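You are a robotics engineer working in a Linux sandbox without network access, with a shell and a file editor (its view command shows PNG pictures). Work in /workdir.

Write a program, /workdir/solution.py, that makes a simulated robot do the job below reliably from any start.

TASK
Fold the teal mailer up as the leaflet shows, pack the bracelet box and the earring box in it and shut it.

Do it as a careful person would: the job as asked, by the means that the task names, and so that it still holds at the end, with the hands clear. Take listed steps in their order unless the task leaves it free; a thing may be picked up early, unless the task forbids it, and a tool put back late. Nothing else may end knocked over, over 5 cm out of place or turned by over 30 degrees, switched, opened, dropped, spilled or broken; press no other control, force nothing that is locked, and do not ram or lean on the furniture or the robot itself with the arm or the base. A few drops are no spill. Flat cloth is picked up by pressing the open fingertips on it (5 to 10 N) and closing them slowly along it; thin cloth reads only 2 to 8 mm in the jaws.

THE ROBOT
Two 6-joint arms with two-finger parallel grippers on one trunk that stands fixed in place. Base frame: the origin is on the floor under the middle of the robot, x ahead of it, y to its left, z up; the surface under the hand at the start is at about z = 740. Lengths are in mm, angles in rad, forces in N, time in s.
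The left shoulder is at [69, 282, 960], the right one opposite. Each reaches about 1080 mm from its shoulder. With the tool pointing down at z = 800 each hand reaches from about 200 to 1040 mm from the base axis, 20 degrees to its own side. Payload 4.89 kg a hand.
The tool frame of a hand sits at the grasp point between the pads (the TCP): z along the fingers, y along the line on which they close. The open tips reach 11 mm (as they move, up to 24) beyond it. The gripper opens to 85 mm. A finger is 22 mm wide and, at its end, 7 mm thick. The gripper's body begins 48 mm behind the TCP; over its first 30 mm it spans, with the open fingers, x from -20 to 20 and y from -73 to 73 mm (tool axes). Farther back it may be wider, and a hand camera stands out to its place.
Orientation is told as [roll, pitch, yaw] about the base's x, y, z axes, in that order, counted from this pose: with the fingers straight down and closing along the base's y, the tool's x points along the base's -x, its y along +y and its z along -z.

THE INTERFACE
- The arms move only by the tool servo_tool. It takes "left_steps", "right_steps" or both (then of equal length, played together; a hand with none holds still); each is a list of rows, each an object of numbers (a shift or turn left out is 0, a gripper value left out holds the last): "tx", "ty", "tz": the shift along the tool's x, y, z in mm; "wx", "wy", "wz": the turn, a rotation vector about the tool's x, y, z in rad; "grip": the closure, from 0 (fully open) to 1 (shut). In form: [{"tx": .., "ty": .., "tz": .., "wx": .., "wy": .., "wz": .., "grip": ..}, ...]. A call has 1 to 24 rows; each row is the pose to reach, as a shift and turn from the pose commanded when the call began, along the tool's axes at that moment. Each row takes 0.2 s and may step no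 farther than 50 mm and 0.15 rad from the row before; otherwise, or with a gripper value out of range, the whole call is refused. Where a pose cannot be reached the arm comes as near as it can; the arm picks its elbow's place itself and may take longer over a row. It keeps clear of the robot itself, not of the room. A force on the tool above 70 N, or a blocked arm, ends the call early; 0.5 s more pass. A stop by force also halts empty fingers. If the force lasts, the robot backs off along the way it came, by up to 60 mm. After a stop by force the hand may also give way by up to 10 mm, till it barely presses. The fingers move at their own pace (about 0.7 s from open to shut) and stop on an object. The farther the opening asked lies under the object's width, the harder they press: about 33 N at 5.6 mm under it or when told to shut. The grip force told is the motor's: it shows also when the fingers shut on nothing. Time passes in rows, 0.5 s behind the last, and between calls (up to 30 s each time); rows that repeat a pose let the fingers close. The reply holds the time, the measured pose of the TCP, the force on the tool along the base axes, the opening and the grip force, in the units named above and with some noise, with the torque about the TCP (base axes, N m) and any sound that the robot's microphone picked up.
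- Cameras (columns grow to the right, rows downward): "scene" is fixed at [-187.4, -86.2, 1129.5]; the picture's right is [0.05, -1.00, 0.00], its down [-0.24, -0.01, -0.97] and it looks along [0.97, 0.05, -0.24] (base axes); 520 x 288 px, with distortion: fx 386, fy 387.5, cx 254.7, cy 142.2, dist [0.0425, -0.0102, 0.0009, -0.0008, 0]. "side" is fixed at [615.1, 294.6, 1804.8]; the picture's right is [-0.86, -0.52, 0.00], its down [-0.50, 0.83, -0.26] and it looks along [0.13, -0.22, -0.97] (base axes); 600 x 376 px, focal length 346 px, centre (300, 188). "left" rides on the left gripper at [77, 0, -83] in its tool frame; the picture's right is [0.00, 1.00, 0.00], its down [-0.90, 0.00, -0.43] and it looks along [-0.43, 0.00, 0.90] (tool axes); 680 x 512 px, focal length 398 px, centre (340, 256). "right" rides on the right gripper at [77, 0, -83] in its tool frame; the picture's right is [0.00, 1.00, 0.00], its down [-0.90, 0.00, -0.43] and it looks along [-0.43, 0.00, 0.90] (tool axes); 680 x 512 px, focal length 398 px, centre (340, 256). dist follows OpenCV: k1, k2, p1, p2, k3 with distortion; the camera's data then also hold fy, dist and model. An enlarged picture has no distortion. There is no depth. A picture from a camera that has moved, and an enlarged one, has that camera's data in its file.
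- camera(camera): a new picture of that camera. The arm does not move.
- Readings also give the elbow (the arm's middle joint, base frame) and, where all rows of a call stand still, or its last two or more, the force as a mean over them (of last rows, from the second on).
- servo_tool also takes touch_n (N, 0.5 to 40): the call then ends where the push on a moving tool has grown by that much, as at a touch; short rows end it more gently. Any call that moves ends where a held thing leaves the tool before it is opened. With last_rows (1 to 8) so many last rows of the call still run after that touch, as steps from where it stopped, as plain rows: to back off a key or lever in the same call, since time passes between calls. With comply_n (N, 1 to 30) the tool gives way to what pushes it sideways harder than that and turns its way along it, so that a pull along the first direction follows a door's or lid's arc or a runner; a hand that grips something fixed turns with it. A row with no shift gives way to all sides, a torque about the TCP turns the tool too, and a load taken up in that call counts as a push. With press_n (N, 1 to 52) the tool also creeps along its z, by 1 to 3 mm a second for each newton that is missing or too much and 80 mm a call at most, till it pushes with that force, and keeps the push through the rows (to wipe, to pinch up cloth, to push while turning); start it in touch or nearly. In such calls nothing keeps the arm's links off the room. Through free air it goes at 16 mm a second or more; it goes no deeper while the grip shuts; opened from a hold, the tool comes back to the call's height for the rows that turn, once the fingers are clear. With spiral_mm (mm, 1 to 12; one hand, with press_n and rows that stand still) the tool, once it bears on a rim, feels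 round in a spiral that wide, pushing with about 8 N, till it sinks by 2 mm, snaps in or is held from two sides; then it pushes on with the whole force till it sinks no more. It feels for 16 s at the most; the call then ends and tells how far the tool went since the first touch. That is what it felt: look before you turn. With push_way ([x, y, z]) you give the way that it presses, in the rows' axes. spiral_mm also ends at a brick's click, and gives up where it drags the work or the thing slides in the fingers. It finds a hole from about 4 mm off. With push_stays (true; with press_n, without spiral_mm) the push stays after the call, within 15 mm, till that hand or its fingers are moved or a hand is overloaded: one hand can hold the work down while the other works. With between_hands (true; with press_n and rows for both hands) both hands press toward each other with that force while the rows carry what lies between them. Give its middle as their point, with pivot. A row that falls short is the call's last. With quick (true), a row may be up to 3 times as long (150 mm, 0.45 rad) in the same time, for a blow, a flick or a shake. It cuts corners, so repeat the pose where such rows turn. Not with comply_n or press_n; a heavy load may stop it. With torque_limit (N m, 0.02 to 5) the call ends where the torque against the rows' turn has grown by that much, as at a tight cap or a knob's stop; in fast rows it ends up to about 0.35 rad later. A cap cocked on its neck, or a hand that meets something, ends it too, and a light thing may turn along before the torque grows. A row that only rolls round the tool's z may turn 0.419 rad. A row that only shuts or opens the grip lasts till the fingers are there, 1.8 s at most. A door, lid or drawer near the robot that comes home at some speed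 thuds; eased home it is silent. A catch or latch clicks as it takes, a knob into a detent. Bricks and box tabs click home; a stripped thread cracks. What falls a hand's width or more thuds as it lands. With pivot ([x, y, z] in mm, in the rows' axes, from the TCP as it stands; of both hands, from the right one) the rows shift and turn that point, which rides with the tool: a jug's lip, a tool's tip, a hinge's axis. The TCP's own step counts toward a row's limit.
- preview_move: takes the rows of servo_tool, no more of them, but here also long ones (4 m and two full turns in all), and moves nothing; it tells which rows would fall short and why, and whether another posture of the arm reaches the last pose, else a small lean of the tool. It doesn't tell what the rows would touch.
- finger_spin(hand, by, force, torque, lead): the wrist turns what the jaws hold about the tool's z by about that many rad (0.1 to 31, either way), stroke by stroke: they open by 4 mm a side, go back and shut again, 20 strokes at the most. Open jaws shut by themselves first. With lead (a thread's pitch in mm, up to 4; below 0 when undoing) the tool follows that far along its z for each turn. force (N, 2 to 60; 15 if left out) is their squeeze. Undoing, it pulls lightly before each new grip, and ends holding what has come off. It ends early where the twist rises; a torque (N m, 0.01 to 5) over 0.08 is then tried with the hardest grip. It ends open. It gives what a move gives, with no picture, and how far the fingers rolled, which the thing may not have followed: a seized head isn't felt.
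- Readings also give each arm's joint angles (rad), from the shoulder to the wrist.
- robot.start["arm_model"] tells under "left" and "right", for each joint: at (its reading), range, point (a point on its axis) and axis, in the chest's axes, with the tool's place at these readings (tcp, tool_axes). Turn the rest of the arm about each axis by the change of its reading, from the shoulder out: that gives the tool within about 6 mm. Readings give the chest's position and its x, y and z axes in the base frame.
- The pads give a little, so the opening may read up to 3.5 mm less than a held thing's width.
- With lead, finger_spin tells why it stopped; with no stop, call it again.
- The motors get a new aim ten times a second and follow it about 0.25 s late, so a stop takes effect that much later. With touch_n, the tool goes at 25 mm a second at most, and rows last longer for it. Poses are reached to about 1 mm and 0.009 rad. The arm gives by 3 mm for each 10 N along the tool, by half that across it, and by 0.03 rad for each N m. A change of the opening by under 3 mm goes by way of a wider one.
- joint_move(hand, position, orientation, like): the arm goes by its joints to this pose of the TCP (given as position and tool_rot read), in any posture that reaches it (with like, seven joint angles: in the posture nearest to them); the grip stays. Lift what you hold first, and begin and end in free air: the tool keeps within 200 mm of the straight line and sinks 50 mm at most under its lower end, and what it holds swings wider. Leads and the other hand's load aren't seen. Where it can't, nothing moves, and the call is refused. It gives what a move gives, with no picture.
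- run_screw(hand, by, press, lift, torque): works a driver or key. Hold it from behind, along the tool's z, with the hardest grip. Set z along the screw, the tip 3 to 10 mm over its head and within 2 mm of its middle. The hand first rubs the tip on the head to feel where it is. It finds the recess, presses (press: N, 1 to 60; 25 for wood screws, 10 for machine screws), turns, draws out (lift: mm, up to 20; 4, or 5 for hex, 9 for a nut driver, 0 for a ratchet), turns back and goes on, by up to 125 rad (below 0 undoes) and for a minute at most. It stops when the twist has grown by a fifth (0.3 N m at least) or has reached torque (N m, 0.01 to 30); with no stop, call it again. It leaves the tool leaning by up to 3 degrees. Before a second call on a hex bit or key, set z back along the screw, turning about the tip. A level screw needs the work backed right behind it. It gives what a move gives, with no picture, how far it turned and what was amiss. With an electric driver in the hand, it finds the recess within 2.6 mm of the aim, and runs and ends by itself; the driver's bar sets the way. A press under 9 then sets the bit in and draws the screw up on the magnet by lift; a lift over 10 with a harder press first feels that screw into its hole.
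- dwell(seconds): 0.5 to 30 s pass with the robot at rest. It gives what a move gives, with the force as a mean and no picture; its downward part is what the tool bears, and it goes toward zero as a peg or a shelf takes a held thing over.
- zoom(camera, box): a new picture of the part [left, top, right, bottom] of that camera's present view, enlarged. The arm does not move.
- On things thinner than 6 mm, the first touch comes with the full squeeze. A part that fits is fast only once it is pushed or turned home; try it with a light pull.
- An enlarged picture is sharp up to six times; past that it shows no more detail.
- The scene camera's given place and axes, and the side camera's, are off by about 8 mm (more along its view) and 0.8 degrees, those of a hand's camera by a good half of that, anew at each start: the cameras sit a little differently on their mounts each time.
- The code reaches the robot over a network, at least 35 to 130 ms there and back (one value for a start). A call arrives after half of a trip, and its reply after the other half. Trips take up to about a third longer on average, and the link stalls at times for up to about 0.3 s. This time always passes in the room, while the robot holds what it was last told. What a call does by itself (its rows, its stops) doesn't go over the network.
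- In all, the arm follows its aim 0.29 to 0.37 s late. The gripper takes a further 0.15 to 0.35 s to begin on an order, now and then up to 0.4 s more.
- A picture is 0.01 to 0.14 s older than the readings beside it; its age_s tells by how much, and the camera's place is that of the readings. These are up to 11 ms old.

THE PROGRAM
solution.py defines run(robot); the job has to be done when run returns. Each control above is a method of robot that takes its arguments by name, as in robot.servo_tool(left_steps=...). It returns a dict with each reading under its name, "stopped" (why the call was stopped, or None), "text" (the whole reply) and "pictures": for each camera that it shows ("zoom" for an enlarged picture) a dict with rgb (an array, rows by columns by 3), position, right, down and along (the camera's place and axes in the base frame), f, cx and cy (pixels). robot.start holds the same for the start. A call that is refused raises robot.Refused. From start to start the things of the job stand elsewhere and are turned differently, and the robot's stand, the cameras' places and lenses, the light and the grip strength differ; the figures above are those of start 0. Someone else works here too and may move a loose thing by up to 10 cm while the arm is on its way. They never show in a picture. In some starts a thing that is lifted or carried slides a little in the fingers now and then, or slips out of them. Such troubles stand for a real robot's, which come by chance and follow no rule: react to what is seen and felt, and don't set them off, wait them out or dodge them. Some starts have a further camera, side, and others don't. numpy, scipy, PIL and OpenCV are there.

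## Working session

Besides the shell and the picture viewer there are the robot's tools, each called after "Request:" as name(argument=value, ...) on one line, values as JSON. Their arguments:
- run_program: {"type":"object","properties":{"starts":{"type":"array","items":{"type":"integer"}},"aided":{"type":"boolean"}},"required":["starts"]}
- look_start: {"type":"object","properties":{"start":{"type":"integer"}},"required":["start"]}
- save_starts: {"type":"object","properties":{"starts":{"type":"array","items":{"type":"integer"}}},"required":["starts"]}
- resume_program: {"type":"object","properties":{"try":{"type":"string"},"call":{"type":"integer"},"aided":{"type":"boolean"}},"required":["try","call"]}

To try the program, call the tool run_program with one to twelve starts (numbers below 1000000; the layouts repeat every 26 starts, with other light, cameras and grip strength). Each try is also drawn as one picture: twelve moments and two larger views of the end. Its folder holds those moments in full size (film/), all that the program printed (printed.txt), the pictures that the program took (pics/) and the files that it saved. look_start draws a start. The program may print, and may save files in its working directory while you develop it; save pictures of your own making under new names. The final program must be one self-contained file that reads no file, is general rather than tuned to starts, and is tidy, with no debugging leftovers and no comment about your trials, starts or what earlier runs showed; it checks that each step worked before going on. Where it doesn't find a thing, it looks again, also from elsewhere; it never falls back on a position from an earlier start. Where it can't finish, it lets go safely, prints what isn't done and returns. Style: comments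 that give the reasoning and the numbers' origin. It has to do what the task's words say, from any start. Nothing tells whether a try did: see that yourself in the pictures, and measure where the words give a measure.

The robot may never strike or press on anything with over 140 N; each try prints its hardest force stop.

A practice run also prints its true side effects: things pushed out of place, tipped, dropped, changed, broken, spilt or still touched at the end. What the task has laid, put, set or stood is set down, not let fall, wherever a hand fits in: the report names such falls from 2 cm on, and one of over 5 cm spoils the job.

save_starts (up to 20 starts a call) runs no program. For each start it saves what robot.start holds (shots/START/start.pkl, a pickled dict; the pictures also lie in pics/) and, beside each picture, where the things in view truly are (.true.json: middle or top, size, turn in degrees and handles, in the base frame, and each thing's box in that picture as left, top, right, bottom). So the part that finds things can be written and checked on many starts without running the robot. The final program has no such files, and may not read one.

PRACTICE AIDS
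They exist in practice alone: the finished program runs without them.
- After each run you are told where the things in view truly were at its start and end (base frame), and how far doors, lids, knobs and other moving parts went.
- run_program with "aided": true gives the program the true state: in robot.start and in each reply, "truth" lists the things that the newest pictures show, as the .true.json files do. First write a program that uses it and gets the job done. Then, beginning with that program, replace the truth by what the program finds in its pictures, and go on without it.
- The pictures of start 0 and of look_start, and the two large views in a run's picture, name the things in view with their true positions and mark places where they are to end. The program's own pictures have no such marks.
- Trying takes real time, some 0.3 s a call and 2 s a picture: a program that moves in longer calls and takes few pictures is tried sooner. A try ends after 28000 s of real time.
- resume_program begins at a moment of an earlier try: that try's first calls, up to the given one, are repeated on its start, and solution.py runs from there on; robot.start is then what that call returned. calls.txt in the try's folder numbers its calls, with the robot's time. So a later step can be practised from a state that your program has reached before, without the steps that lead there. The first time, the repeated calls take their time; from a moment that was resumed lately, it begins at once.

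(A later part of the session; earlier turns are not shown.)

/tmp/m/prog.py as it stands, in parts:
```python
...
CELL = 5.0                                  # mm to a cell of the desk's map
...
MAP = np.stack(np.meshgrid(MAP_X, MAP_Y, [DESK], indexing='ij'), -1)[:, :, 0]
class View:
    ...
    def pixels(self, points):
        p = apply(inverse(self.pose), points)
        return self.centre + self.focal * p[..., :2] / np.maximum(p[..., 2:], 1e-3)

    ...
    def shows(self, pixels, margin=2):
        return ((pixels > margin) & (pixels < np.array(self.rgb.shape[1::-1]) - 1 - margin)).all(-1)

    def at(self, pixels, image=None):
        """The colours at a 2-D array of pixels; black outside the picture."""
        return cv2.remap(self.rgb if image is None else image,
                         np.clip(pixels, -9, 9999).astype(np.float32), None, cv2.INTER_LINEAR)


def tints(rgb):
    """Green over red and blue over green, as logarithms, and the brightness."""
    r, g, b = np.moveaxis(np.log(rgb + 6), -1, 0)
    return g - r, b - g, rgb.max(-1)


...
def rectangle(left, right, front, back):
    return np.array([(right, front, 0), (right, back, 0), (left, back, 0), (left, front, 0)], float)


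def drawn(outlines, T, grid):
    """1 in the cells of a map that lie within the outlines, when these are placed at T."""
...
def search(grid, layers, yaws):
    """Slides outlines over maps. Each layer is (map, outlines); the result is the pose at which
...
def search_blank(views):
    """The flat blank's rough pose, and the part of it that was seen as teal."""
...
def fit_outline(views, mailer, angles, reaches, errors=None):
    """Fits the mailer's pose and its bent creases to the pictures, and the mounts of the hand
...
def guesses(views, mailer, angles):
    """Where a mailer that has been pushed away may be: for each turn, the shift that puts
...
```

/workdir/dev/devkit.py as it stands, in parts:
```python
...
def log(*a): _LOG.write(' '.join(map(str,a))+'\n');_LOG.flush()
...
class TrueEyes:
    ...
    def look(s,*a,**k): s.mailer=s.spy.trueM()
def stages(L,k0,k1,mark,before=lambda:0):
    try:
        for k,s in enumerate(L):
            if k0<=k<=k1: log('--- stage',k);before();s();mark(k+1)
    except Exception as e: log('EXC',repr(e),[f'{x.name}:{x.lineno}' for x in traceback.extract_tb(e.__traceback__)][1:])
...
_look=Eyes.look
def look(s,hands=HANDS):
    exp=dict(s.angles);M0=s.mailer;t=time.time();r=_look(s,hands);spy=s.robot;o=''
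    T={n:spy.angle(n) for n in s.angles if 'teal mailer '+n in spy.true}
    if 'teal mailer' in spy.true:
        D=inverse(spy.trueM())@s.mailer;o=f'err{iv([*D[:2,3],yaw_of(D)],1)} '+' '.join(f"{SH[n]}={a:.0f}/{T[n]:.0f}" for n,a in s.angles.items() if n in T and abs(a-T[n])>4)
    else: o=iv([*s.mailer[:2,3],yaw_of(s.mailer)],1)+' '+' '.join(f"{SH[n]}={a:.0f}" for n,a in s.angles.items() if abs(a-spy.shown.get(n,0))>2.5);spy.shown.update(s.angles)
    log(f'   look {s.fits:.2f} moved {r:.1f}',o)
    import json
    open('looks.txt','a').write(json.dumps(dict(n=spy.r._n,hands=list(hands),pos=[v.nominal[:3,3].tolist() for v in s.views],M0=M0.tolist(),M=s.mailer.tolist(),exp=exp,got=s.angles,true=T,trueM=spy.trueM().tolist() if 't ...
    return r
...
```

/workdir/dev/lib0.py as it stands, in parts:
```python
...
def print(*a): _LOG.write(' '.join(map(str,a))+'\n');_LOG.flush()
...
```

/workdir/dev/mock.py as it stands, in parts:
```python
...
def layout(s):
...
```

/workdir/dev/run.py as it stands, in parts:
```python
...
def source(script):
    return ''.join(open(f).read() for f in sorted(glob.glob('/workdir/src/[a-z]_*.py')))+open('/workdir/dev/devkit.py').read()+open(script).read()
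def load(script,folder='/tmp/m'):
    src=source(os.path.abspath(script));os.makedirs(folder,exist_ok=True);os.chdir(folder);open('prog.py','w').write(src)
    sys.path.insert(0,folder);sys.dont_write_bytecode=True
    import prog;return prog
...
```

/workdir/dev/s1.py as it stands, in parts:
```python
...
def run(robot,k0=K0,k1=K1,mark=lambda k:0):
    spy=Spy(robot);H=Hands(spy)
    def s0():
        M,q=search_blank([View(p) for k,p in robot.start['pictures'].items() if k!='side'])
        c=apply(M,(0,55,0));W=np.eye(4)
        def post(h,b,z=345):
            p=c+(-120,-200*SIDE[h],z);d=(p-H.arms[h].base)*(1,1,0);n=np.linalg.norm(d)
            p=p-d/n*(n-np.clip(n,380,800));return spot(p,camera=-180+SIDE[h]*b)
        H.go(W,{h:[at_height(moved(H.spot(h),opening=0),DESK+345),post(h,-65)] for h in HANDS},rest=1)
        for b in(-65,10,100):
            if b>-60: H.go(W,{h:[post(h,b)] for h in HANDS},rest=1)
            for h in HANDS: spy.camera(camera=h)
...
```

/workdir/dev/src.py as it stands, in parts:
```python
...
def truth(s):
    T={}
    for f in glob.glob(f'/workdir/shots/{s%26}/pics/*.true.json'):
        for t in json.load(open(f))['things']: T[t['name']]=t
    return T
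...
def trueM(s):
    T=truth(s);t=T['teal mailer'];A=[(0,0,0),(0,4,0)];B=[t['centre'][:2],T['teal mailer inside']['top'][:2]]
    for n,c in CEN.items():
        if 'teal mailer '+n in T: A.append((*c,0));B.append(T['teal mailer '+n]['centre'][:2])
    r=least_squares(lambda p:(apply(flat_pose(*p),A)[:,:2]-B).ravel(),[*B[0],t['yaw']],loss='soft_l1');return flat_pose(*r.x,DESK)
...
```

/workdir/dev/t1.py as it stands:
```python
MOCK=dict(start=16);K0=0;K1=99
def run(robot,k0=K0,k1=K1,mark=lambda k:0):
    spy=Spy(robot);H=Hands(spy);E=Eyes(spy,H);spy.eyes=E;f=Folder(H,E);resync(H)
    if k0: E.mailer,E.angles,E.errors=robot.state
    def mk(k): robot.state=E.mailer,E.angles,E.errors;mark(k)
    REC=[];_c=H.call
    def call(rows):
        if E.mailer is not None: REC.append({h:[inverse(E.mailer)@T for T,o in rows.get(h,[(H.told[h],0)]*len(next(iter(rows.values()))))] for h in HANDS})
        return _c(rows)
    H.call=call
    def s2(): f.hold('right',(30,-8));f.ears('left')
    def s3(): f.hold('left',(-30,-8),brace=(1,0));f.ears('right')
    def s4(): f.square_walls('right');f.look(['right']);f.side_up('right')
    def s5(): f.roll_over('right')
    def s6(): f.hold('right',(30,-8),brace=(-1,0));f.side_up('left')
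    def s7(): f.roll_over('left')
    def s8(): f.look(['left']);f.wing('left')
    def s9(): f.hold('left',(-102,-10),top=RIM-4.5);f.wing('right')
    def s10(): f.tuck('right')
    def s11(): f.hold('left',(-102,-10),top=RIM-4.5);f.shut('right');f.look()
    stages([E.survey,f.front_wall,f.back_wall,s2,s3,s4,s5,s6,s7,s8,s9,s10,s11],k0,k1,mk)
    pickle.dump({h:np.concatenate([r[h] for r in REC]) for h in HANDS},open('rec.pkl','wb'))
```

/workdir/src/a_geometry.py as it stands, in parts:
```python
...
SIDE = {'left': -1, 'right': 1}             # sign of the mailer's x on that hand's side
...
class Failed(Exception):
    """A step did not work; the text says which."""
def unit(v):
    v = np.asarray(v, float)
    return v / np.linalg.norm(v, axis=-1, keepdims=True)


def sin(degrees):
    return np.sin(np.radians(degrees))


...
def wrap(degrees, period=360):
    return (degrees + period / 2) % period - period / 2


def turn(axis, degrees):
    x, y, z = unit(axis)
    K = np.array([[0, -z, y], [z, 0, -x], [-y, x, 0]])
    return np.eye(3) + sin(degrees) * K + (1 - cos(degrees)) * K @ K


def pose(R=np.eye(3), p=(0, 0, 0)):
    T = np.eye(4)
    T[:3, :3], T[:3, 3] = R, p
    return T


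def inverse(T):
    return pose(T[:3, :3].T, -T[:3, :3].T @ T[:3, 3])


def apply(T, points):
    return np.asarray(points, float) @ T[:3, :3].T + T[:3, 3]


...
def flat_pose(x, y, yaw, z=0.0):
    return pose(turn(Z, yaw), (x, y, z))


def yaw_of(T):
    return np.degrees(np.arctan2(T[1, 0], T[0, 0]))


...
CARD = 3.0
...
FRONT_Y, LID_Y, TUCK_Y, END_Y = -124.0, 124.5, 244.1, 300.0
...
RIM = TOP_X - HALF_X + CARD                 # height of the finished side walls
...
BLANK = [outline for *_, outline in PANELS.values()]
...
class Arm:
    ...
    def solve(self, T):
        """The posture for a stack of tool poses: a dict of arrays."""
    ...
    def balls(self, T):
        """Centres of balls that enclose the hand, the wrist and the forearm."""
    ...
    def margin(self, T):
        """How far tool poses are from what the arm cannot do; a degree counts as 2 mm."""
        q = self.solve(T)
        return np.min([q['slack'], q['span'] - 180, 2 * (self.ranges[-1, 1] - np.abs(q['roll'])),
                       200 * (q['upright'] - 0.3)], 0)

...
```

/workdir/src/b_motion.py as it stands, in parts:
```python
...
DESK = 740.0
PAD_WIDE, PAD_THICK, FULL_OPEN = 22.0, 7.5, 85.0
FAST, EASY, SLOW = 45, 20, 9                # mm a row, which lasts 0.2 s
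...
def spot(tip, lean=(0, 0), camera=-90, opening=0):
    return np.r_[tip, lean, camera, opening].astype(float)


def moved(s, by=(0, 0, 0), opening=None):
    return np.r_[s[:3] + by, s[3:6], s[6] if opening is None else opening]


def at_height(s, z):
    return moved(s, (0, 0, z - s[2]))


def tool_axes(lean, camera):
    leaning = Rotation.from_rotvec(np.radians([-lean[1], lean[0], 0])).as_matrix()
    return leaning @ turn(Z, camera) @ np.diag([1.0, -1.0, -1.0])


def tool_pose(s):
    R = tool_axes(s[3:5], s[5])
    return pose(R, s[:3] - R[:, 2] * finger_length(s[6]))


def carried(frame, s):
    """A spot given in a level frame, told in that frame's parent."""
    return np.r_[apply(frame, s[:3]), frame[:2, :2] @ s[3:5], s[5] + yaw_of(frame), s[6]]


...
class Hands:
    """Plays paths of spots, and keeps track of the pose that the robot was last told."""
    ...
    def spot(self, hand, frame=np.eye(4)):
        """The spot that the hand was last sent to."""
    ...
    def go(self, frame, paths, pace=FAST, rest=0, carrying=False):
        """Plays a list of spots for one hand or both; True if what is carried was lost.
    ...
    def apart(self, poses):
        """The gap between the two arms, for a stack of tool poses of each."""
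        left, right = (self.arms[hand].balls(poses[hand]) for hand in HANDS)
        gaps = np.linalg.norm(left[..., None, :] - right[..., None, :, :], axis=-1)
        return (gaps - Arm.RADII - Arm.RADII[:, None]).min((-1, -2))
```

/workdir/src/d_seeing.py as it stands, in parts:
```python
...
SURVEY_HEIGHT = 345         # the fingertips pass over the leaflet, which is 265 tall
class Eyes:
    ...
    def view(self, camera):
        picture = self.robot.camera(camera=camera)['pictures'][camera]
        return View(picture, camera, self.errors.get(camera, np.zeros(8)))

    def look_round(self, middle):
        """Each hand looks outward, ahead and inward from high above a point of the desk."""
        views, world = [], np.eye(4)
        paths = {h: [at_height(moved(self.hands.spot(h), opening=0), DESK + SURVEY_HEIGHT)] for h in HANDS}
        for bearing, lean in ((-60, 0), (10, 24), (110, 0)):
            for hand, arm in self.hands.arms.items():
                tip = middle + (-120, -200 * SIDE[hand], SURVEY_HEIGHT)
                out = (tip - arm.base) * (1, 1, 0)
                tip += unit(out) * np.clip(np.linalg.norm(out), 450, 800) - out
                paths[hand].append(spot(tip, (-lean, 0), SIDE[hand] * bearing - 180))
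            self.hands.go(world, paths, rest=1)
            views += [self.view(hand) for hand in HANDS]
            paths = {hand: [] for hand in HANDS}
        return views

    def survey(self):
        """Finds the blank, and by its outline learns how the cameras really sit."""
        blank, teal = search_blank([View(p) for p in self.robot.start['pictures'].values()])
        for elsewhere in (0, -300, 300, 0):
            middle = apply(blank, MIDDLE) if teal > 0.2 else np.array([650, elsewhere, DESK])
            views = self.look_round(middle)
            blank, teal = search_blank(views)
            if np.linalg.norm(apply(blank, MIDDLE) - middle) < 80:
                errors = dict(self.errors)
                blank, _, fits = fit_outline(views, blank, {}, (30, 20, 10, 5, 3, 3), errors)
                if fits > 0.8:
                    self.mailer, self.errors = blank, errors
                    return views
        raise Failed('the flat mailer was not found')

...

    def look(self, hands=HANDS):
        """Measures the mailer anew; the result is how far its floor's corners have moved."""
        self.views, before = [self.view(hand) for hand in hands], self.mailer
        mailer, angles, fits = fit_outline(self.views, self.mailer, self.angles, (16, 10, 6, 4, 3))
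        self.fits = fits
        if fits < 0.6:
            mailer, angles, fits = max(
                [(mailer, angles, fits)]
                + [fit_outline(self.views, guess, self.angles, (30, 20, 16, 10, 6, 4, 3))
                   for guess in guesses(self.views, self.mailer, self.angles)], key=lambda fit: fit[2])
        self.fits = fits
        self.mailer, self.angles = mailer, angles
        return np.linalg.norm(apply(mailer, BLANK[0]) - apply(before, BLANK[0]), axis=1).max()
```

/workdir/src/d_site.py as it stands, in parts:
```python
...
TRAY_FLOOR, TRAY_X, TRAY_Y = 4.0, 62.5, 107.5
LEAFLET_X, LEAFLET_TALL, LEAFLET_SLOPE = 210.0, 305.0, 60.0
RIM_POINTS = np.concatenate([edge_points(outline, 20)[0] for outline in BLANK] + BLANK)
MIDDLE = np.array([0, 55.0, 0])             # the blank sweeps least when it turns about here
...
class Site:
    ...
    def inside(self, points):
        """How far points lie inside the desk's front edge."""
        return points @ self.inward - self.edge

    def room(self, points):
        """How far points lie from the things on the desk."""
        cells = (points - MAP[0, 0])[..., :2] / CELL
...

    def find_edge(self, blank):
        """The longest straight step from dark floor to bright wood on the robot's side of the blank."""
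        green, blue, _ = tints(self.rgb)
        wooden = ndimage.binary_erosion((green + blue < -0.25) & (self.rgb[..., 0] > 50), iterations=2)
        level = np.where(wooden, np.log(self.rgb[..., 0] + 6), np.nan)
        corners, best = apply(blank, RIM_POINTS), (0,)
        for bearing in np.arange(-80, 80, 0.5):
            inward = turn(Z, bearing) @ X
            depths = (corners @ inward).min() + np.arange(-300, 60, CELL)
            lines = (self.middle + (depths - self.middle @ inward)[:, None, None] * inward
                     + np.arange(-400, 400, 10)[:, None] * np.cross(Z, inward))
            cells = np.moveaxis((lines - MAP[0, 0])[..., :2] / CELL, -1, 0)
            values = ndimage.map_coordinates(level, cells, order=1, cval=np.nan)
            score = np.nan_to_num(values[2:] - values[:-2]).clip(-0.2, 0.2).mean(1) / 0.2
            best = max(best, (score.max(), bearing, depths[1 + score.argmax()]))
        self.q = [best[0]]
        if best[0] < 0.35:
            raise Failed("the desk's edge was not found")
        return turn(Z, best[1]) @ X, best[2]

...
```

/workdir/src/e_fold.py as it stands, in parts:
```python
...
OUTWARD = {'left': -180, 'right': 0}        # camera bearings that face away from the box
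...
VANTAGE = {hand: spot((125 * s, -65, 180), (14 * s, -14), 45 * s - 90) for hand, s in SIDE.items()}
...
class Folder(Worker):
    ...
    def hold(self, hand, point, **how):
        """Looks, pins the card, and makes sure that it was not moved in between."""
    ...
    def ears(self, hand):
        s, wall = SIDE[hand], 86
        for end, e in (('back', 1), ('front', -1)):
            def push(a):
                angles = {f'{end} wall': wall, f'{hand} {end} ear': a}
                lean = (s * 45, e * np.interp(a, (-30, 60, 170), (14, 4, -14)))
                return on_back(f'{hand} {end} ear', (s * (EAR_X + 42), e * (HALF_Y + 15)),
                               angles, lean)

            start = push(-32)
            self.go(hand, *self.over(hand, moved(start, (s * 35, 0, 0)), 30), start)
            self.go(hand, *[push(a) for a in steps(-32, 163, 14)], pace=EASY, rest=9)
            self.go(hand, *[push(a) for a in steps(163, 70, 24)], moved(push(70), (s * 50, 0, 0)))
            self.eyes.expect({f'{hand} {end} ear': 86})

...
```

```bash
cd /workdir && python - <<'E'
f='src/e_fold.py';s=open(f).read()
s=s.replace("(('back', 1), ('front', -1))","(('front', -1), ('back', 1))");open(f,'w').write(s)
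f='dev/t1.py';s=open(f).read()
s=s.replace("f.hold('left',(-102,-10),top=RIM-4.5);f.wing","f.hold('left',(-30,-8));f.wing");open(f,'w').write(s)
f='src/d_site.py';s=open(f).read()
s=s.replace('''    def find_edge(''','''    def off_leaflet(self, balls):
        """The gap between an arm's balls and the sloping leaflet."""
        p = apply(inverse(self.leaflet @ pose(turn(X, LEAFLET_SLOPE))), balls)
        nearest = p.clip((-LEAFLET_X, 0, 0), (LEAFLET_X, LEAFLET_TALL, 0))
        return (np.linalg.norm(p - nearest, axis=-1) - Arm.RADII).min(-1)

    def find_edge(''');open(f,'w').write(s)
E
python dev/run.py dev/t1.py | grep -E '>|NEAR|SLACK|EXC|real|stage 1[0-9]|teal' | cut -c1-150
cat > src/f_place.py <<'E'


# ----------------------------------------------------------------------------
# Laying the blank where both arms can work on it, with its lid away from the
# robot. Pressed fingertips slip on the card, so it is caged instead: one hand
# stands in a notch of its outline and the other in a notch opposite.
# ----------------------------------------------------------------------------
# The outermost spots of the folding: where both arms get to these, they get to all.
OUTERMOST = {hand: [spot((s * 245, 0, 5), camera=OUTWARD[hand]), spot((s * 265, 0, 15), (s * 45, 0)),
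                    spot((s * 160, 98, 14), (s * 45, 14)), spot((s * 160, -98, 14), (s * 45, -14)),
                    spot((s * 180, 100, 102), (s * 55, 5)), spot((s * 50, 60, 115), (s * 55, -16)),
                    spot((s * 85, 0, 60)), VANTAGE[hand]] for hand, s in SIDE.items()}
OUTERMOST['left'] += [spot((-35, 200, 120), (-22, -25), -150)]
OUTERMOST['right'] += [spot((25, END_Y + 17, 10)), spot((25, 75, 270), camera=0),
                       spot((5, 150, 270), camera=0), spot((25, 125, 170), (0, -55), 0)]
# A notch is the corner between two cut edges: its place and their normals.
NOTCHES = {(s, end): (np.array([s * x, y]), np.array(normals) * (s, 1)) for s in (-1, 1)
           for end, x, y, normals in (('front', 151.9, -62.2, [(1, 0), (0, -1)]),
                                      ('back', 151.9, 62.2, [(1, 0), (0, 1)]),
                                      ('lid', 98.4, 122.3, [(0.08, 1), (0.74, -0.67)]))}
CAGES = [((s, a), (-s, b)) for s in (-1, 1) for a, b in (
    ('front', 'back'), ('back', 'front'), ('front', 'lid'), ('lid', 'front'), ('lid', 'lid'))]
ENOUGH = 35                 # mm of margin beyond which more is no better


def level_poses(middles, yaws):
    """The poses of a blank whose MIDDLE lies at these places."""
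    return np.array([flat_pose(*p[:2], yaw, DESK) @ pose(p=-MIDDLE) for p, yaw in zip(middles, yaws)])


def spread_out(poses, points):
    return np.asarray(points, float) @ poses[:, :3, :3].transpose(0, 2, 1) + poses[:, None, :3, 3]


def shortfall(margins):
    """A cost that grows steeply as margins get small."""
    return (np.clip(1 - np.array(margins) / ENOUGH, 0, None) ** 3).sum(0)


class Placer(Worker):
    def __init__(self, hands, eyes, site):
        super().__init__(hands, eyes)
        self.site = site

    def margins(self, poses):
        """The room to spare, in mm, for folding the blank at each pose."""
        site = self.site
        margins = [site.inside(spread_out(poses, np.r_[BLANK[0], [(-160, 0, 0)]])).min(1) - 5,
                   site.room(spread_out(poses, RIM_POINTS)).min(1) + 5]
        for hand, arm in self.hands.arms.items():
            tools = poses[:, None] @ np.array([tool_pose(s) for s in OUTERMOST[hand]])
            margins += [arm.margin(tools).min(1) + 10, site.off_leaflet(arm.balls(tools)).min(1),
                        site.room(spread_out(poses, [s[:3] for s in OUTERMOST[hand] if s[2] < 30])).min(1) - 15]
        return np.array(margins)

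    def work_place(self):
        middle, yaw = apply(self.eyes.mailer, MIDDLE), -90
        for pitch in (40, 8):
            grid = np.mgrid[-6:7, -6:7, -4:5].reshape(3, -1).T * pitch
            middles, yaws = middle + grid, yaw + grid[:, 2] / 5
            margins = self.margins(level_poses(middles, yaws))
            way = np.linalg.norm((middles - apply(self.eyes.mailer, MIDDLE))[:, :2], axis=1)
            best = np.argmin(shortfall(margins) + (way / 1000) ** 2 + ((yaws + 90) / 80) ** 2)
            middle, yaw = middles[best], yaws[best]
        if margins[:, best].min() < 0:
            raise Failed('there is no room on the desk where both arms reach the mailer')
        return middle, yaw

    def route(self, middle, yaw):
        """Poses on a bowed line to the work place, which keep the blank off the other things."""
        start, first = apply(self.eyes.mailer, MIDDLE), yaw_of(self.eyes.mailer)
        part, routes = np.linspace(0, 1, 41), []
        for bow in np.mgrid[-120:121:20, -120:121:20, :1].reshape(3, -1).T:
            middles = start + np.outer(part, middle - start) + np.outer(sin(180 * part), bow)
            poses = level_poses(middles, first + wrap(yaw - first) * sin(90 * part) ** 2)
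            margins = [self.site.room(spread_out(poses, RIM_POINTS)).min(1) * 2,
                       self.site.inside(spread_out(poses, BLANK[0])).min(1) - 20]
            routes.append((shortfall(margins).mean() + bow @ bow / 500 ** 2, poses))
        return min(routes, key=lambda route: route[0])[1]

    def in_notch(self, hand, notch, blank, play):
        """The spot, in the base frame, of fingertips that stand on the desk in a notch. The
        wrist leans toward its shoulder, which adds 50 mm of reach."""
        corner, normals = NOTCHES[notch]
        corner, normals = apply(blank, np.r_[corner, 0]), normals @ blank[:2, :2].T
        lean, camera = 12 * unit((self.hands.arms[hand].base - corner)[:2]), 60 * SIDE[hand] - 180
        sole = np.mgrid[-1:1:9j, -1:1:9j, :1].reshape(3, -1).T * (PAD_WIDE / 2, PAD_THICK, 0)
        sole = sole @ tool_axes(lean, camera).T
        low = sole[sole[:, 2] < sole[:, 2].min() + CARD]
        shift = np.linalg.solve(normals, play - (low[:, :2] @ normals.T).min(0))
        return spot(corner + np.r_[shift, -sole[:, 2].min()], lean, camera)

    def best_cage(self, route):
        """The notches for the two hands that get farthest along a route, and how far."""
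        tools = {(hand, notch): np.array([tool_pose(self.in_notch(hand, notch, T, 0)) for T in route])
                 for hand in HANDS for notch in NOTCHES}
        ranked = []
        for cage in CAGES:
            poses = {hand: tools[hand, notch] for hand, notch in zip(HANDS, cage)}
            margins = [self.hands.apart(poses) - 20]
            for hand, arm in self.hands.arms.items():
                margins += [arm.margin(poses[hand]) - 15, self.site.inside(poses[hand][:, :3, 3]) - 15,
                            self.site.off_leaflet(arm.balls(poses[hand])) - 10]
            least = np.minimum.accumulate(np.min(margins, 0))
            count = (least > 0).sum()
            ranked.append((count, -sum(end == 'lid' for _, end in cage), least[count - 1], cage))
        count, *_, cage = max(ranked)
        if count < 3:
            raise Failed('the hands cannot get at the mailer to turn it')
        return dict(zip(HANDS, cage)), count
E
cat > dev/p1.py <<'E'
from src import *
import mock
R=pickle.load(open('/tmp/m/rec.pkl','rb'))
class O: pass
def site(s):
    L=mock.layout(s);S=Site.__new__(Site);S.inward=turn(Z,L['edge'][2])@X;S.edge=S.inward[:2]@L['edge'][:2]
    S.leaflet=flat_pose(*L['leaflet'],DESK)@flat_pose(0,-91,0);S.tray=flat_pose(*L['tray'],DESK)
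    t=drawn([rectangle(-TRAY_X,TRAY_X,-TRAY_Y,TRAY_Y)],S.tray,MAP)+drawn([rectangle(-210,210,0,200)],S.leaflet,MAP)+drawn([rectangle(-125,125,-125,125)],flat_pose(*L['cloth'],DESK),MAP)
    S.free=CELL*(ndimage.distance_transform_edt(t==0)-ndimage.distance_transform_edt(t));return S
if __name__=='__main__':
  for s in range(26):
    r=O();r.start=start(s);H=Hands(r);E=O();E.mailer=trueM(s);S=site(s);P=Placer(H,E,S);t0=time.time()
    try:
        m,y=P.work_place();G=level_poses([m],[y]);T={h:G[0]@R[h] for h in HANDS}
        full=[f(h).min() for h in HANDS for f in(lambda h:H.arms[h].margin(T[h])+10,lambda h:S.off_leaflet(H.arms[h].balls(T[h])))]+[H.apart(T).min()]
        print(s,np.int32([*G[0][:2,3],y]),np.int32(P.margins(G)[:,0].clip(-99,99)),np.int32(np.clip(full,-99,99)),end=' ')
        ro=P.route(m,y);c=S.room(spread_out(ro,RIM_POINTS)).min(1);print('room',int(c[0]),int(c.min()),end=' ')
        while len(ro)>1:
            c,n=P.best_cage(ro);ro=ro[n-1:];print(''.join('LR'[a>0]+b[0] for a,b in c.values()),n,end=' ')
    except Failed as e: print(s,e,end='')
    print(round(time.time()-t0,1))
E
cd dev; python p1.py
```

```text
[29] look 43.5s L(-125.8,-64.0,179.7) R(124.3,-64.6,179.4) | teal(565,-188,742,-90,0) 
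[81] square_walls 154.4s R(224.3,0.1,264.5) | B=86 left_coup>lid
[116] wing 230.9s L(-51.6,61.9,114.3)F(-3,-4,0) | lid=-13 Lw=168 right_coup>lid
--- stage 10
[122] hold 240.5s L(-24.2,-15.4,6.2)F(-1,-1,31) | teal(571,-183,741,-94,0) left_body>Lw left_palm>Lw
[123] hold 241.5s L(-24.2,-15.4,5.9)F(0,-0,44) | left_body>Lw left_coup>F
[125] look 244.4s L(-125.8,-65.4,180.0) R(124.3,-65.0,179.3) | left_body>Lw left_coup>F
[128] hold 247.0s L(-31.2,-23.8,59.2)F(-0,-19,45) | teal(586,-185,758,-93,15) F=85 lid=37 Lw=105 left_fol>F left_palm>Lw
EXC Failed('a move was stopped (row 8 (left hand): the force on the tool passed its limit)') ['s9:1148', 'hold:864', 'press:852', 'go:821', 'go:369']
45s real, sim 0..247s, peak 72N
0 [587 -78 -90] [55 75 66 99 99 33 35 78] [64 99 33 37 27] room 33 20 LbRf 41 0.4
1 [ 602 -110  -91] [43 63 65 99 99 33 99 41] [64 99 32 99 27] room 67 58 LbRf 41 0.5
2 [420 247 -98] [35 89 47 99 55 35 60 53] [19 99 34 57 27] room 5 5 LbRf 41 0.4
3 [463 191 -96] [34 83 36 99 87 31 93 94] [14 99 30 91 27] room 48 48 LbRf 41 0.4
4 [436 223 -96] [57 64 32 99 99 32 71 67] [ 7 99 31 68 27] room 20 20 LbRf 41 0.4
5 [ 556 -210  -91] [80 37 64 99 99 58 35 40] [64 99 56 37 27] room 3 3 RfLl 30 LfRb 12 0.5
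6 [ 627 -222  -90] [35 62 64 99 99 34 81 79] [64 99 34 62 27] room 10 10 LbRf 41 0.4
7 [ 631 -134  -99] [29 67 68 99 99 30 99 30] [64 99 30 99 27] room 56 12 RfLl 32 LbRf 10 0.5
8 [ 596 -107  -90] [33 83 65 99 99 34 73 97] [64 99 34 76 27] room -2 -2 LbRf 41 0.4
9 [ 606 -207  -88] [45 40 64 99 99 49 68 35] [64 99 48 70 27] room 35 30 RbLf 17 LfRb 15 LbRf 11 0.5
10 [ 605 -114  -91] [42 54 65 99 99 31 66 37] [64 99 31 68 27] room 58 30 RfLl 32 LbRf 10 0.5
11 [ 621 -203  -90] [67 60 64 99 99 36 68 74] [64 99 36 70 27] room 33 33 LbRf 41 0.4
12 [ 618 -161  -91] [33 57 64 99 99 32 62 30] [64 99 32 64 27] room 20 20 LbRf 41 0.5
13 [ 551 -288  -90] [70 43 67 99 99 65 58 37] [67 99 74 55 27] room 36 35 RfLl 29 LfRb 13 0.5
14 [ 538 -138  -90] [57 41 64 99 99 35 39 34] [64 99 28 41 27] room -12 -12 LlRl 41 0.4
15 [492 148 -96] [66 39 42 99 79 33 99 68] [26 99 32 99 27] room 18 18 LbRf 41 0.4
16 [ 534 -164  -90] [27 31 64 99 99 40 27 66] [64 99 29 29 27] room 13 13 LbRf 41 0.4
17 [546 -96 -90] [39 76 65 99 99 35 45 65] [64 99 34 47 27] room 78 53 LbRf 41 0.4
18 [573 -93 -90] [51 85 65 99 99 51 33 91] [64 99 51 35 27] room 31 29 LbRf 41 0.4
19 [ 535 -209  -90] [35 32 64 99 99 59 96 64] [64 99 45 88 27] room 5 5 LfRb 30 LlRl 12 0.4
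20 [ 603 -116  -91] [37 53 65 99 99 34 51 37] [64 99 33 53 27] room 11 11 LbRf 41 0.4
21 [ 562 -112  -90] [50 66 65 99 99 54 54 58] [64 99 51 56 27] room 55 46 LfRb 33 LbRf 9 0.5
22 [459 197 -96] [99 45 35 99 34 31 60 52] [13 99 30 58 27] room 31 28 LbRf 41 0.4
23 [ 600 -109  -91] [33 68 65 99 99 35 32 96] [64 99 35 34 27] room 8 8 LbRf 41 0.4
24 [ 569 -226  -90] [93 33 64 99 99 60 38 33] [64 99 85 40 27] room -47 -47 LfRb 30 LbRf 12 0.5
25 [594 -98 -90] [66 52 65 99 99 33 37 45] [64 99 33 39 27] room 40 40 RfLl 33 LbRf 9 0.5
```

```bash
cd /workdir && python - <<'E'
f='dev/t1.py';s=open(f).read()
s=s.replace("f.hold('left',(-30,-8));f.wing","f.hold('left',(-102,-10),top=RIM-4.5);f.wing");open(f,'w').write(s)
E
cat >> src/f_place.py <<'E'

    def stand(self, cage, poses, play, height=0, **options):
        paths = {hand: [moved(self.in_notch(hand, notch, T, play), height * Z) for T in poses]
                 for hand, notch in cage.items()}
        self.hands.go(np.eye(4), paths, **options)

    def place(self):
        middle, yaw = self.work_place()
        wanted = self.margins(level_poses([middle], [yaw])).min() - 12
        for _ in range(8):
            blank = self.eyes.mailer
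            if self.margins(blank[None]).min() > wanted and abs(wrap(yaw_of(blank) - yaw)) < 5:
                return
            route = self.route(middle, yaw)
            cage, count = self.best_cage(route)
            self.stand(cage, [blank], 7, 140, rest=1)
            if self.eyes.look() > 15:
                continue
            self.stand(cage, [self.eyes.mailer], 7, 10)
            self.stand(cage, [self.eyes.mailer], 7, pace=4)
            self.stand(cage, [self.eyes.mailer], 1, pace=3)
            self.stand(cage, route[:count], 1, pace=EASY)
            self.stand(cage, [route[count - 1]], 7, pace=3)
            self.stand(cage, [route[count - 1]], 7, 140, rest=1)
            self.eyes.look(expected=route[count - 1])
        raise Failed('the mailer could not be laid where both arms reach it')
E
python - <<'E'
f='/workdir/src/d_seeing.py';s=open(f).read()
a=s.index('    def look(self, hands')
s=s[:a]+'''    def look(self, hands=HANDS, expected=None):
        """Measures the mailer anew; the result is how far its floor's corners have moved."""
        self.views, before = [self.view(hand) for hand in hands], self.mailer
        expected = before if expected is None else expected
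        fits = [fit_outline(self.views, expected, self.angles, (16, 10, 6, 4, 3))]
        if fits[0][2] < 0.6:
            others = guesses(self.views, expected, self.angles) if self.angles else [search_blank(self.views)[0]]
            fits += [fit_outline(self.views, T, self.angles, (30, 20, 16, 10, 6, 4, 3)) for T in others]
        self.mailer, self.angles, self.fits = max(fits, key=lambda fit: fit[2])
        return np.linalg.norm(apply(self.mailer, BLANK[0]) - apply(before, BLANK[0]), axis=1).max()
'''
open(f,'w').write(s)
f='/workdir/dev/devkit.py';s=open(f).read()
s=s.replace("def look(s,hands=HANDS):","def look(s,hands=HANDS,expected=None):").replace("M0=s.mailer;t=time.time();r=_look(s,hands)","M0=s.mailer if expected is None else expected;r=_look(s,hands,expected)");open(f,'w').write(s)
f='/workdir/dev/t1.py';s=open(f).read()
s=s.replace("stages([E.survey,","def s0():\n        V=E.survey();S=Site(V,E.mailer);log('site',S.inward,S.edge,S.q,S.tray[:2,3],S.leaflet[:2,3]);Placer(H,E,S).place()\n    stages([s0,").replace("MOCK=dict(start=16)","MOCK=dict(start=int(os.environ.get('S',16)))");open(f,'w').write(s)
E
S=25 python dev/run.py dev/t1.py | grep -E '>|NEAR|SLACK|EXC|real|teal|site|stand' | cut -c1-150; cd dev; python - <<'E'
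from p1 import *
r=O();r.start=start(4);H=Hands(r);G=flat_pose(436,223,-96,DESK);print(H.arms['left'].ranges)
for h in HANDS:
    T=G@R[h];q=H.arms[h].solve(T)
    for k,v in(('slack',q['slack']),('span',q['span']),('upright',q['upright']*100),('roll',170-abs(q['roll'])),('far',q['far'])): i=v.argmin();print(h,k,v[i].round(),R[h][i][:3,3].round(),-R[h][i][:3,2].round(1))
a=H.apart({h:G@R[h] for h in HANDS});i=a.argmin();print(a[i],[R[h][i][:3,3] for h in HANDS])
E
```

```text
site [ 0.7 -0.7  0. ] 300.03711071095233 [np.float64(0.9624999999999998), np.float64(61287.5), np.float64(23834.646606445312)] [985. 245.] [ 900. -280
[10] stand 13.2s L(165.0,-75.9,143.2) R(-126.3,129.3,143.4) | 
[13] stand 14.6s L(165.3,-77.8,13.2) R(-125.8,130.0,12.8) | 
[14] stand 15.8s L(165.1,-77.7,3.0) R(-125.8,129.9,2.7) | 
[15] stand 17.4s L(159.1,-71.8,2.8) R(-113.3,124.8,2.7) | 
[16] stand 22.8s L(165.9,-48.3,5.1)F(-1,-2,6) R(-118.1,114.9,5.4)F(-0,2,4) | teal(677,2,742,-171,0) 
[17] stand 27.6s L(237.0,38.5,4.6)F(-2,-2,6) R(-111.1,89.9,5.3)F(1,-0,6) | teal(622,-19,742,-131,0)  NEAR 23 w3/fore
[18] stand 29.2s L(255.2,33.0,2.4) R(-113.6,90.0,5.2)F(3,0,6) | teal(628,-13,742,-130,0)  NEAR 24 w3/fore
[19] stand 30.8s L(256.9,32.6,142.2) R(-114.9,90.0,143.0) |  NEAR -8 w3/fore
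[22] stand 33.8s L(-167.5,81.1,143.5) R(160.8,-78.4,142.9) |  NEAR -82 w2/w2
[25] stand 35.2s L(-167.8,82.1,12.7) R(161.6,-78.7,13.2) | 
[26] stand 36.4s L(-167.8,82.2,2.7) R(161.8,-78.8,3.0) | 
[27] stand 37.6s L(-161.9,76.3,2.7) R(155.7,-72.6,3.0) | 
[28] stand 43.0s L(-153.6,75.4,4.1)F(-0,1,3) R(171.9,-64.2,2.9)F(-1,-0,2) | teal(607,-52,742,-107,0) 
[29] stand 47.0s L(-149.1,74.2,4.2)F(-1,1,3) R(176.6,-57.3,3.8)F(-1,0,2) | teal(591,-86,742,-92,0) 
[30] stand 48.2s L(-150.6,75.7,4.2)F(1,-1,4) R(188.3,-62.8,3.1) | teal(593,-81,742,-93,0) 
[31] stand 49.8s L(-150.2,74.6,142.5) R(187.6,-63.9,142.9) | 
[54] look 83.1s L(-126.4,-63.2,179.7) R(123.5,-64.2,180.7) | teal(591,-81,742,-92,0) 
[76] back_wall 127.0s L(-150.7,-2.0,6.2)F(1,-0,31) | teal(594,-82,741,-92,0) B=137 lid=3 tuck=-50 LBe=-0 RBe=-0 
[105] square_walls 193.2s R(223.8,0.5,265.2) | B=86 left_coup>lid
[141] wing 270.9s L(-51.7,61.7,115.4)F(-3,-4,-0) | lid=-13 Lw=167 right_coup>lid
[151] wing 290.0s R(52.7,58.8,115.0)F(4,-4,2) | teal(595,-83,746,-91,3) lid=-13 Rw=163 
[153] wing 293.2s R(165.0,34.0,114.6) | teal(596,-83,742,-91,0) lid=-1 Rw=97 
[178] look 334.7s L(-126.8,-64.8,179.8) R(123.3,-63.2,180.7) | teal(594,-84,741,-91,0) 
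65s real, sim 0..335s, peak 47N
[[-170.  170.]
 [ -95.  112.]
 [   0.    0.]
 [   2.  164.]
 [ -66.  273.]
 [-170.  170.]
 [-175.  175.]]
left slack 178.0 [-38. 301. 166.] [0.2 0.  1. ]
left span 174.0 [-140. -102.   30.] [-0.7 -0.2  0.7]
left upright 60.0 [-70.  58. 128.] [-0.8 -0.2  0.5]
left roll 45.0 [169. -74. 166.] [0.2 0.1 1. ]
left far 266.0 [-131.  -73.  203.] [-0.2 -0.2  0.9]
right slack -122.0 [-128.  233.  340.] [0. 0. 1.]
right span 270.0 [271.   0.  42.] [0.7 0.  0.7]
right upright 60.0 [200. 100. 116.] [0.8 0.1 0.6]
right roll -9.0 [-126.  167.  224.] [0.  0.1 1. ]
right far 368.0 [ 175. -102.   46.] [ 0.7 -0.2  0.7]
-100.17541584790396 [array([ 86.2,  47.1, 166.2]), array([ 28.3,   4.6, 166.3])]
```

```bash
cd /workdir && python - <<'E'
f='src/f_place.py';s=open(f).read()
a=s.index('# A notch is');b=s.index('CAGES =')
s=s[:a]+'''# Where shut fingertips fit into the notches on the right, and the way out of each.
NOTCHES = {'front': ((162.9, -69.7), (1, -1)), 'back': ((162.9, 69.7), (1, 1)),
           'lid': ((119.5, 128.9), (2.6, 0.8))}
'''+s[b:]
a=s.index('    def in_notch')
s=s[:a]+'''    def best_cage(self, route):
        """The notches for the two hands that get farthest along a route, and how far."""
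        ranked = []
        for notches in CAGES:
            cage = {hand: (*notch, 180 * round((40 * SIDE[hand] - 180 - yaw_of(route[0])
                                                - wrap(yaw_of(route[-1]) - yaw_of(route[0])) / 3) / 180))
                    for hand, notch in zip(HANDS, notches)}
            tools = {hand: route @ tool_pose(in_notch(*cage[hand], 7)) for hand in HANDS}
            uncrossed = tools['left'][:, 1, 3] - tools['right'][:, 1, 3] + 80
            margins = [self.hands.apart(tools) - 40, uncrossed]
            for hand, arm in self.hands.arms.items():
                margins += [arm.margin(tools[hand]) - 18, self.site.inside(tools[hand][:, :3, 3]) - 10,
                            self.site.off_leaflet(arm.balls(tools[hand])) - 10]
            least = np.minimum.accumulate(np.min(margins, 0))
            count = (least > 0).sum()
            ranked.append(((count, -sum(end == 'lid' for _, end in notches), least[count - 1]), cage))
        (count, *_), cage = max(ranked, key=lambda entry: entry[0])
        if count < 3:
            raise Failed('the hands cannot get at the mailer to turn it')
        return cage, count

    def stand(self, cage, poses, play, height=0, **options):
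        frame = poses[0]
        paths = {hand: [carried(inverse(frame) @ T, at_height(in_notch(*cage[hand], play), height))
                        for T in poses] for hand in HANDS}
        self.hands.go(frame, paths, **options)
'''
s=s.replace('''def level_poses''','''def in_notch(side, end, camera, play):
    point, outward = np.multiply(NOTCHES[end], (side, 1))
    return spot(np.r_[point + play * outward, 0], camera=camera)


def level_poses''')
open(f,'w').write(s)
f='src/a_geometry.py';s=open(f).read();s=s.replace("q['span'] - 180","q['span'] - 160");open(f,'w').write(s)
f='dev/p1.py';s=open(f).read();s=s.replace("for a,b in c.values()","for a,b,_ in c.values()").replace("c,n=P.best_cage(ro);ro=ro[n-1:];","c,n=P.best_cage(ro);E.mailer=ro[n-1];ro=P.route(m,y) if n<41 else [];").replace(",np.int32(P.margins(G)[:,0].clip(-99,99)),np.int32(np.clip(full,-99,99))","");open(f,'w').write(s)
E
cd dev; timeout 100 python p1.py
```

```text
0 [587 -78 -90] room 33 20 LfRb 34 LbRf 41 0.6
1 [ 602 -110  -91] room 67 58 LbRf 41 0.4
2 [420 237 -96] room 5 5 LbRf 41 0.4
3 [462 174 -94] room 48 48 LfRb 41 0.4
4 [428 221 -94] room 20 20 LbRf 41 0.4
5 [ 556 -210  -91] room 3 3 RfLl 25 LbRf 41 0.6
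6 [ 627 -222  -90] room 10 10 LbRf 41 0.4
7 [ 631 -134  -99] room 56 12 RfLl 25 LfRb 33 LbRf 41 0.8
8 [ 596 -107  -90] room -2 -2 LfRb 29 LbRf 41 0.6
9 [ 606 -207  -88] room 35 30 RlLl 16 LfRb 28 LbRf 41 0.8
10 [ 605 -114  -91] room 58 30 RfLl 25 LbRf 41 0.6
11 [ 621 -203  -90] room 33 33 LbRf 41 0.4
12 [ 618 -161  -91] room 20 20 LfRb 30 LbRf 41 0.6
13 [ 551 -288  -90] room 36 35 RfLl 25 LfRb 41 0.7
14 [ 538 -138  -90] room -12 -12 LfRb 29 LbRf 41 0.7
15 [484 147 -94] room 18 18 LfRb 41 0.4
16 [ 534 -161  -93] room 13 13 LbRf 41 0.4
17 [546 -96 -90] room 78 53 LbRf 41 0.4
18 [573 -93 -90] room 31 29 LfRb 33 LbRf 41 0.7
19 [ 535 -209  -90] room 5 5 RlLl 14 LfRb 31 LbRf 41 0.9
20 [ 603 -116  -91] room 11 11 LbRf 41 0.4
21 [ 562 -112  -90] room 55 46 RlLl 20 LbRf 41 0.7
22 [435 211 -94] room 31 30 LbRf 41 0.4
23 [ 600 -109  -91] room 8 8 LbRf 41 0.4
24 [ 569 -226  -90] room -47 -47 RlLl 13 LfRb 41 0.6
25 [594 -98 -90] room 40 40 RfLl 26 LbRf 41 0.6
```

```bash
cd /workdir && cat >> src/f_place.py <<'E'

    def place(self):
        middle, yaw = self.work_place()
        wanted = min(ENOUGH, self.margins(level_poses([middle], [yaw])).min()) - 12
        for _ in range(8):
            blank = self.eyes.mailer
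            if self.margins(blank[None]).min() > wanted and abs(wrap(yaw_of(blank) - yaw)) < 5:
                return
            route = self.route(middle, yaw)
            cage, count = self.best_cage(route)
            self.stand(cage, [blank], 7, 110, rest=1)
            if self.eyes.look() < 10:
                self.stand(cage, [self.eyes.mailer], 7, 8)
                self.stand(cage, [self.eyes.mailer], 7, pace=4)
                self.stand(cage, [self.eyes.mailer], 1, pace=3)
                self.stand(cage, route[:count], 1, pace=EASY)
                self.eyes.mailer = route[count - 1]
                self.stand(cage, [self.eyes.mailer], 6, pace=3)
                self.stand(cage, [self.eyes.mailer], 6, 60)
            self.eyes.hover(apply(self.eyes.mailer, MIDDLE), 250, 45, 0)
            self.eyes.look()
        raise Failed('the mailer could not be laid where both arms reach it')
E
python - <<'E'
f='/workdir/src/d_seeing.py';s=open(f).read()
a=s.index('    def look_round');b=s.index('    def survey')
s=s[:a]+'''    def hover(self, middle, height, bearing, lean):
        """Brings both hands high over a point of the desk; at bearing 0 they look ahead."""
        paths = {}
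        for hand, arm in self.hands.arms.items():
            tip = middle + (-120, -200 * SIDE[hand], height)
            out = (tip - arm.base) * (1, 1, 0)
            tip += unit(out) * np.clip(np.linalg.norm(out), 450, 800) - out
            paths[hand] = [spot(tip, (-lean, 0), SIDE[hand] * bearing - 180)]
        self.hands.go(np.eye(4), paths, rest=1)

    def look_round(self, middle):
        """Each hand looks outward, ahead and inward."""
        views = []
        for bearing, lean in ((-60, 0), (10, 24), (110, 0)):
            self.hover(middle, SURVEY_HEIGHT, bearing, lean)
            views += [self.view(hand) for hand in HANDS]
        return views

'''+s[b:]
s=s.replace('''        for elsewhere in''','''        self.hands.go(np.eye(4), {h: [at_height(self.hands.spot(h), DESK + SURVEY_HEIGHT)] for h in HANDS})
        for elsewhere in''')
open(f,'w').write(s)
E
cat > src/g_pack.py <<'E'


# ----------------------------------------------------------------------------
# Packing, with the hand on the tray's side. The two boxes do not fit end to end
# between the lid's wings, so the long one lies at the back and the small one
# before it.
# ----------------------------------------------------------------------------
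ITEMS = {'bracelet box': (55.0, 21.0), 'earring box': (25.0, 25.0)}     # half lengths
ITEM_TALL = 19.0


def item_colour(name, rgb):
    """Where a map has the item's colour, and a level that drops at the edge of its top."""
    green, blue, bright = tints(rgb)
    if name == 'earring box':
        return (green < -0.55) & (blue - green > 0.5) & (bright > 30), rgb[..., 0] - rgb[..., 1]
    # Cream differs too little from wood for a fixed rule, so it is held against the wood.
    dullest, brown = rgb.min(-1), (green + blue < -0.3) & (bright > 45)
    if not brown.any():
        return brown, dullest
    return ((dullest > 1.15 * np.percentile(dullest[brown], 60))
            & (green + blue > np.median((green + blue)[brown]) + 0.15) & (green < 0.15) & (blue < 0.1)), dullest


def find_item(view, name, near, reach, ground):
    """The pose of an item within reach of a point, or None. ground gives its height at a point."""
    a, b = ITEMS[name]

    def grown(by):
        return [rectangle(-a - by, a + by, -b - by, b + by)]

    def top_map(point, half, cell):
        line = np.arange(-half, half + 1, cell)
        grid = np.stack(np.meshgrid(line + point[0], line + point[1], [ground(point) + ITEM_TALL],
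                                    indexing='ij'), -1)[:, :, 0]
        return (grid, *item_colour(name, view.at(view.pixels(grid))))

    grid, coloured, _ = top_map(near, reach + a + 20, 3)
    item, area = search(grid, [(2.0 * coloured, grown(0)), (-1.0 * coloured, grown(15))], range(0, 180, 6))
    if area < 0.4 * 4 * a * b:
        return None
    grid, coloured, level = top_map(item[:3, 3], a + 25, 1)
    level = np.maximum(level, 0.5 * np.median(level[drawn(grown(0), item, grid) > 0]))
    level -= level.min()
    item, _ = search(grid, [(-level, grown(2.5)), (2.1 * level, grown(-0.5)), (-1.1 * level, grown(-3.5))],
                     yaw_of(item) + np.arange(-9, 10, 1.5))
    if coloured[drawn(grown(-2), item, grid) > 0].mean() < 0.75:
        return None
    return flat_pose(*item[:2, 3], yaw_of(item), ground(item[:3, 3]))


def grip(name, lean=0, across=0, skew=0, back=0):
    """A spot round an item, in its frame. For more reach the wrist may lean along the item
    and a little across it, and the hand may stand askew and toward the item's near end."""
    opening = min(FULL_OPEN, 2 * ITEMS[name][1] + 20 + 0.7 * abs(skew))
    height = 4.5 + PAD_WIDE / 2 * abs(sin(lean)) + (opening / 2 - 4) * abs(sin(across))
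    return carried(flat_pose(-back, 0, skew), spot((0, 0, height), (-lean, across), 0, opening))


GRIPS = sorted(((lean, across, skew, back) for lean in (0, 10, -10, 20, -20, 30, 40, 48, 55)
                for across in (0, 5, -5, 10, -10) for skew in (0, 10, -10, 20, -20) for back in (0, 20, 38)),
               key=lambda g: np.abs(g) @ (1, 3, 1.5, 0.6))


class Packer(Worker):
    HAND = 'left'

    def __init__(self, hands, eyes, site):
        super().__init__(hands, eyes)
        self.site, self.arm = site, hands.arms[self.HAND]

    def in_frame(self, item, s):
        """A spot at an item, in the mailer's frame and with a roll that the wrist can make."""
        s = carried(item, s)
        across = self.arm.solve(tool_pose(s))['across']
        middle = np.degrees(np.arctan2(-across[0], across[1])) - 180
        s[5] = middle + wrap(s[5] - middle)
        return carried(inverse(self.eyes.mailer), s)

    def margin(self, s):
        """How well a spot is within reach, and clear of the leaflet and of the standing lid."""
        T = self.eyes.mailer @ np.array([tool_pose(s), tool_pose(moved(s, 50 * Z))])
        balls = self.arm.balls(T)
        p = apply(inverse(self.eyes.mailer), balls)
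        off_lid = np.linalg.norm(p - p.clip((-90, 60, 0), (90, 110, 220)), axis=-1) - Arm.RADII
        return min(self.arm.margin(T).min(), self.site.off_leaflet(balls).min(), off_lid.min())

    def choose_grip(self, name, item):
        a, b = ITEMS[name]
        for way in GRIPS:
            for yaw in range(0, 360, 90 if a == b else 180) if way[3] < a - 10 else ():
                turned = item @ flat_pose(0, 0, yaw)
                if self.margin(self.in_frame(turned, grip(name, *way))) > 8:
                    return turned, way
        raise Failed(f'the {name} is out of reach')
E
cat > dev/p2.py <<'E'
from p1 import *
rng=np.random.default_rng(0)
for s in range(26):
    r=O();r.start=start(s);H=Hands(r);E=O();E.mailer=trueM(s);S=site(s);m,y=Placer(H,E,S).work_place();E.mailer=level_poses([m],[y])[0];P=Packer(H,E,S);print(s,end=' ')
    for n in ITEMS:
        t=truth(s)[n];t0=time.time()
        try: T,w=P.choose_grip(n,flat_pose(*t['centre'][:2],t['yaw'],744));print(w,np.int32(P.in_frame(T,grip(n,*w))[[0,1,5]]),end=' ')
        except Failed as e: print(e,end=' ')
    print()
for d in sorted(glob.glob('../runs/022_*')):
    s=int(d.split('start')[1]);V,M,er,q=survey(d);print(s,end=' ')
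    for n in ITEMS:
        t=truth(s)[n];c=np.array(t['centre'])
        for v in V:
            p=v.pixels(c)
            if v.shows(p,25) and (p[1]<280 or abs(p[0]-340)>130 and p[1]<380):
                I=find_item(v,n,c+30,130,lambda p:744);print(n[0],None if I is None else np.r_[I[:2,3]-c[:2],wrap(yaw_of(I)-t['yaw'],90)],end=' ')
    print()
E
cd dev; python p2.py
```

```text
0 (0, 0, 0, 0) [-378  266 -159] (0, 0, 0, 0) [-276  306 -249] 
1 (30, 0, 0, 0) [-219  403   37] (10, 0, 0, 0) [-306  335   37] 
2 (0, 0, 0, 0) [-411   69   92] (0, 0, 0, 0) [-407  -40    2] 
3 (0, 0, 0, 0) [-544   19 -157] (0, 0, 0, 0) [-443   62  112] 
4 (0, 0, 0, 0) [-495   75 -134] (0, 0, 0, 0) [-418  153 -134] 
5 (40, 10, -20, 0) [-213  412 -236] (20, 0, 0, 0) [-125  346   53] 
6 (40, 0, 0, 0) [-285  357   18] (10, 0, 0, 0) [-390  323   18] 
7 (40, 0, 0, 0) [-288  377 -258] (10, 0, 0, 0) [-266  269 -258] 
8 (0, 0, 0, 0) [-263  309  -21] (0, 0, 0, 0) [-366  348 -111] 
9 (10, 0, 0, 0) [-290  326 -249] (40, 0, 0, 0) [-327  429 -249] 
10 (0, 10, 0, 0) [-287  348 -195] (10, 0, 0, 0) [-393  377   74] 
11 the bracelet box is out of reach (30, 0, 0, 0) [-189  359   33] 
12 (30, 0, 0, 0) [-342  373   28] (55, 0, 10, 0) [-245  426   38] 
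13 (20, 0, 0, 0) [-316  416 -265] (0, 0, 0, 0) [-306  307    5] 
14 (10, 0, 0, 0) [-231  389    9] (0, 0, 0, 0) [-339  371  -81] 
15 (0, 0, 0, 0) [-450    6  -51] (0, 0, 0, 0) [-519   92 -141] 
16 (0, 0, 0, 0) [-286  219 -141] (0, 0, 0, 0) [-199  287 -231] 
17 (30, 0, -20, 0) [-244  468 -241] (10, 0, 0, 0) [-161  396   48] 
18 (30, 0, 0, 0) [-182  410   22] (0, 0, 0, 0) [-283  366  -67] 
19 (40, 0, 0, 20) [-69 421  43] (20, 0, 0, 0) [-135  359   43] 
20 (48, 0, 0, 38) [-215  423   27] (30, 0, 0, 0) [-279  390   27] 
21 (0, 0, 0, 0) [-383  332 -155] (10, 0, 0, 0) [-282  376 -246] 
22 (0, 0, 0, 0) [-391   16  -30] (0, 0, 0, 0) [-486   71 -120] 
23 (-10, 0, 0, 0) [-235  337 -104] (40, 0, -10, 0) [-207  444   65] 
24 (-10, 0, 0, 0) [-204  304 -112] (40, 0, -10, 0) [-163  406   58] 
25 (0, 5, 0, 0) [-382  379 -175] (10, 0, 0, 0) [-273  388 -265] 
0 b [-2.  0.  0.] e [-2.   0.  -1.5] 
10 b [-1.   0.   0.5] e [-2.   0.   6.5] e [-2.   0.   6.5] 
17 
2 b [-2.   0.  -0.5] b [-2.  -1.  -0.5] e [-1. -1.  1.] e [-1. -1.  1.] e [-1.  -4.  -6.5] 
23 b [-1.  -2.  -0.5] b [ 0.  -2.  -0.5] e [-2. -2.  1.] 
25 e [-2.  -1.   5.5] 
5 e [-1.   0.  -2.5] 
6 b [-1.  -2.  -1.5] e [-2.  -3.   1.5] e [-2.  -3.   1.5] 
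7 b [-2.  -2.  -0.5] e [-2.  -1.   8.5] 
9 b [-3.   0.   0.5] e [-4.   1.  -2.5] 
```

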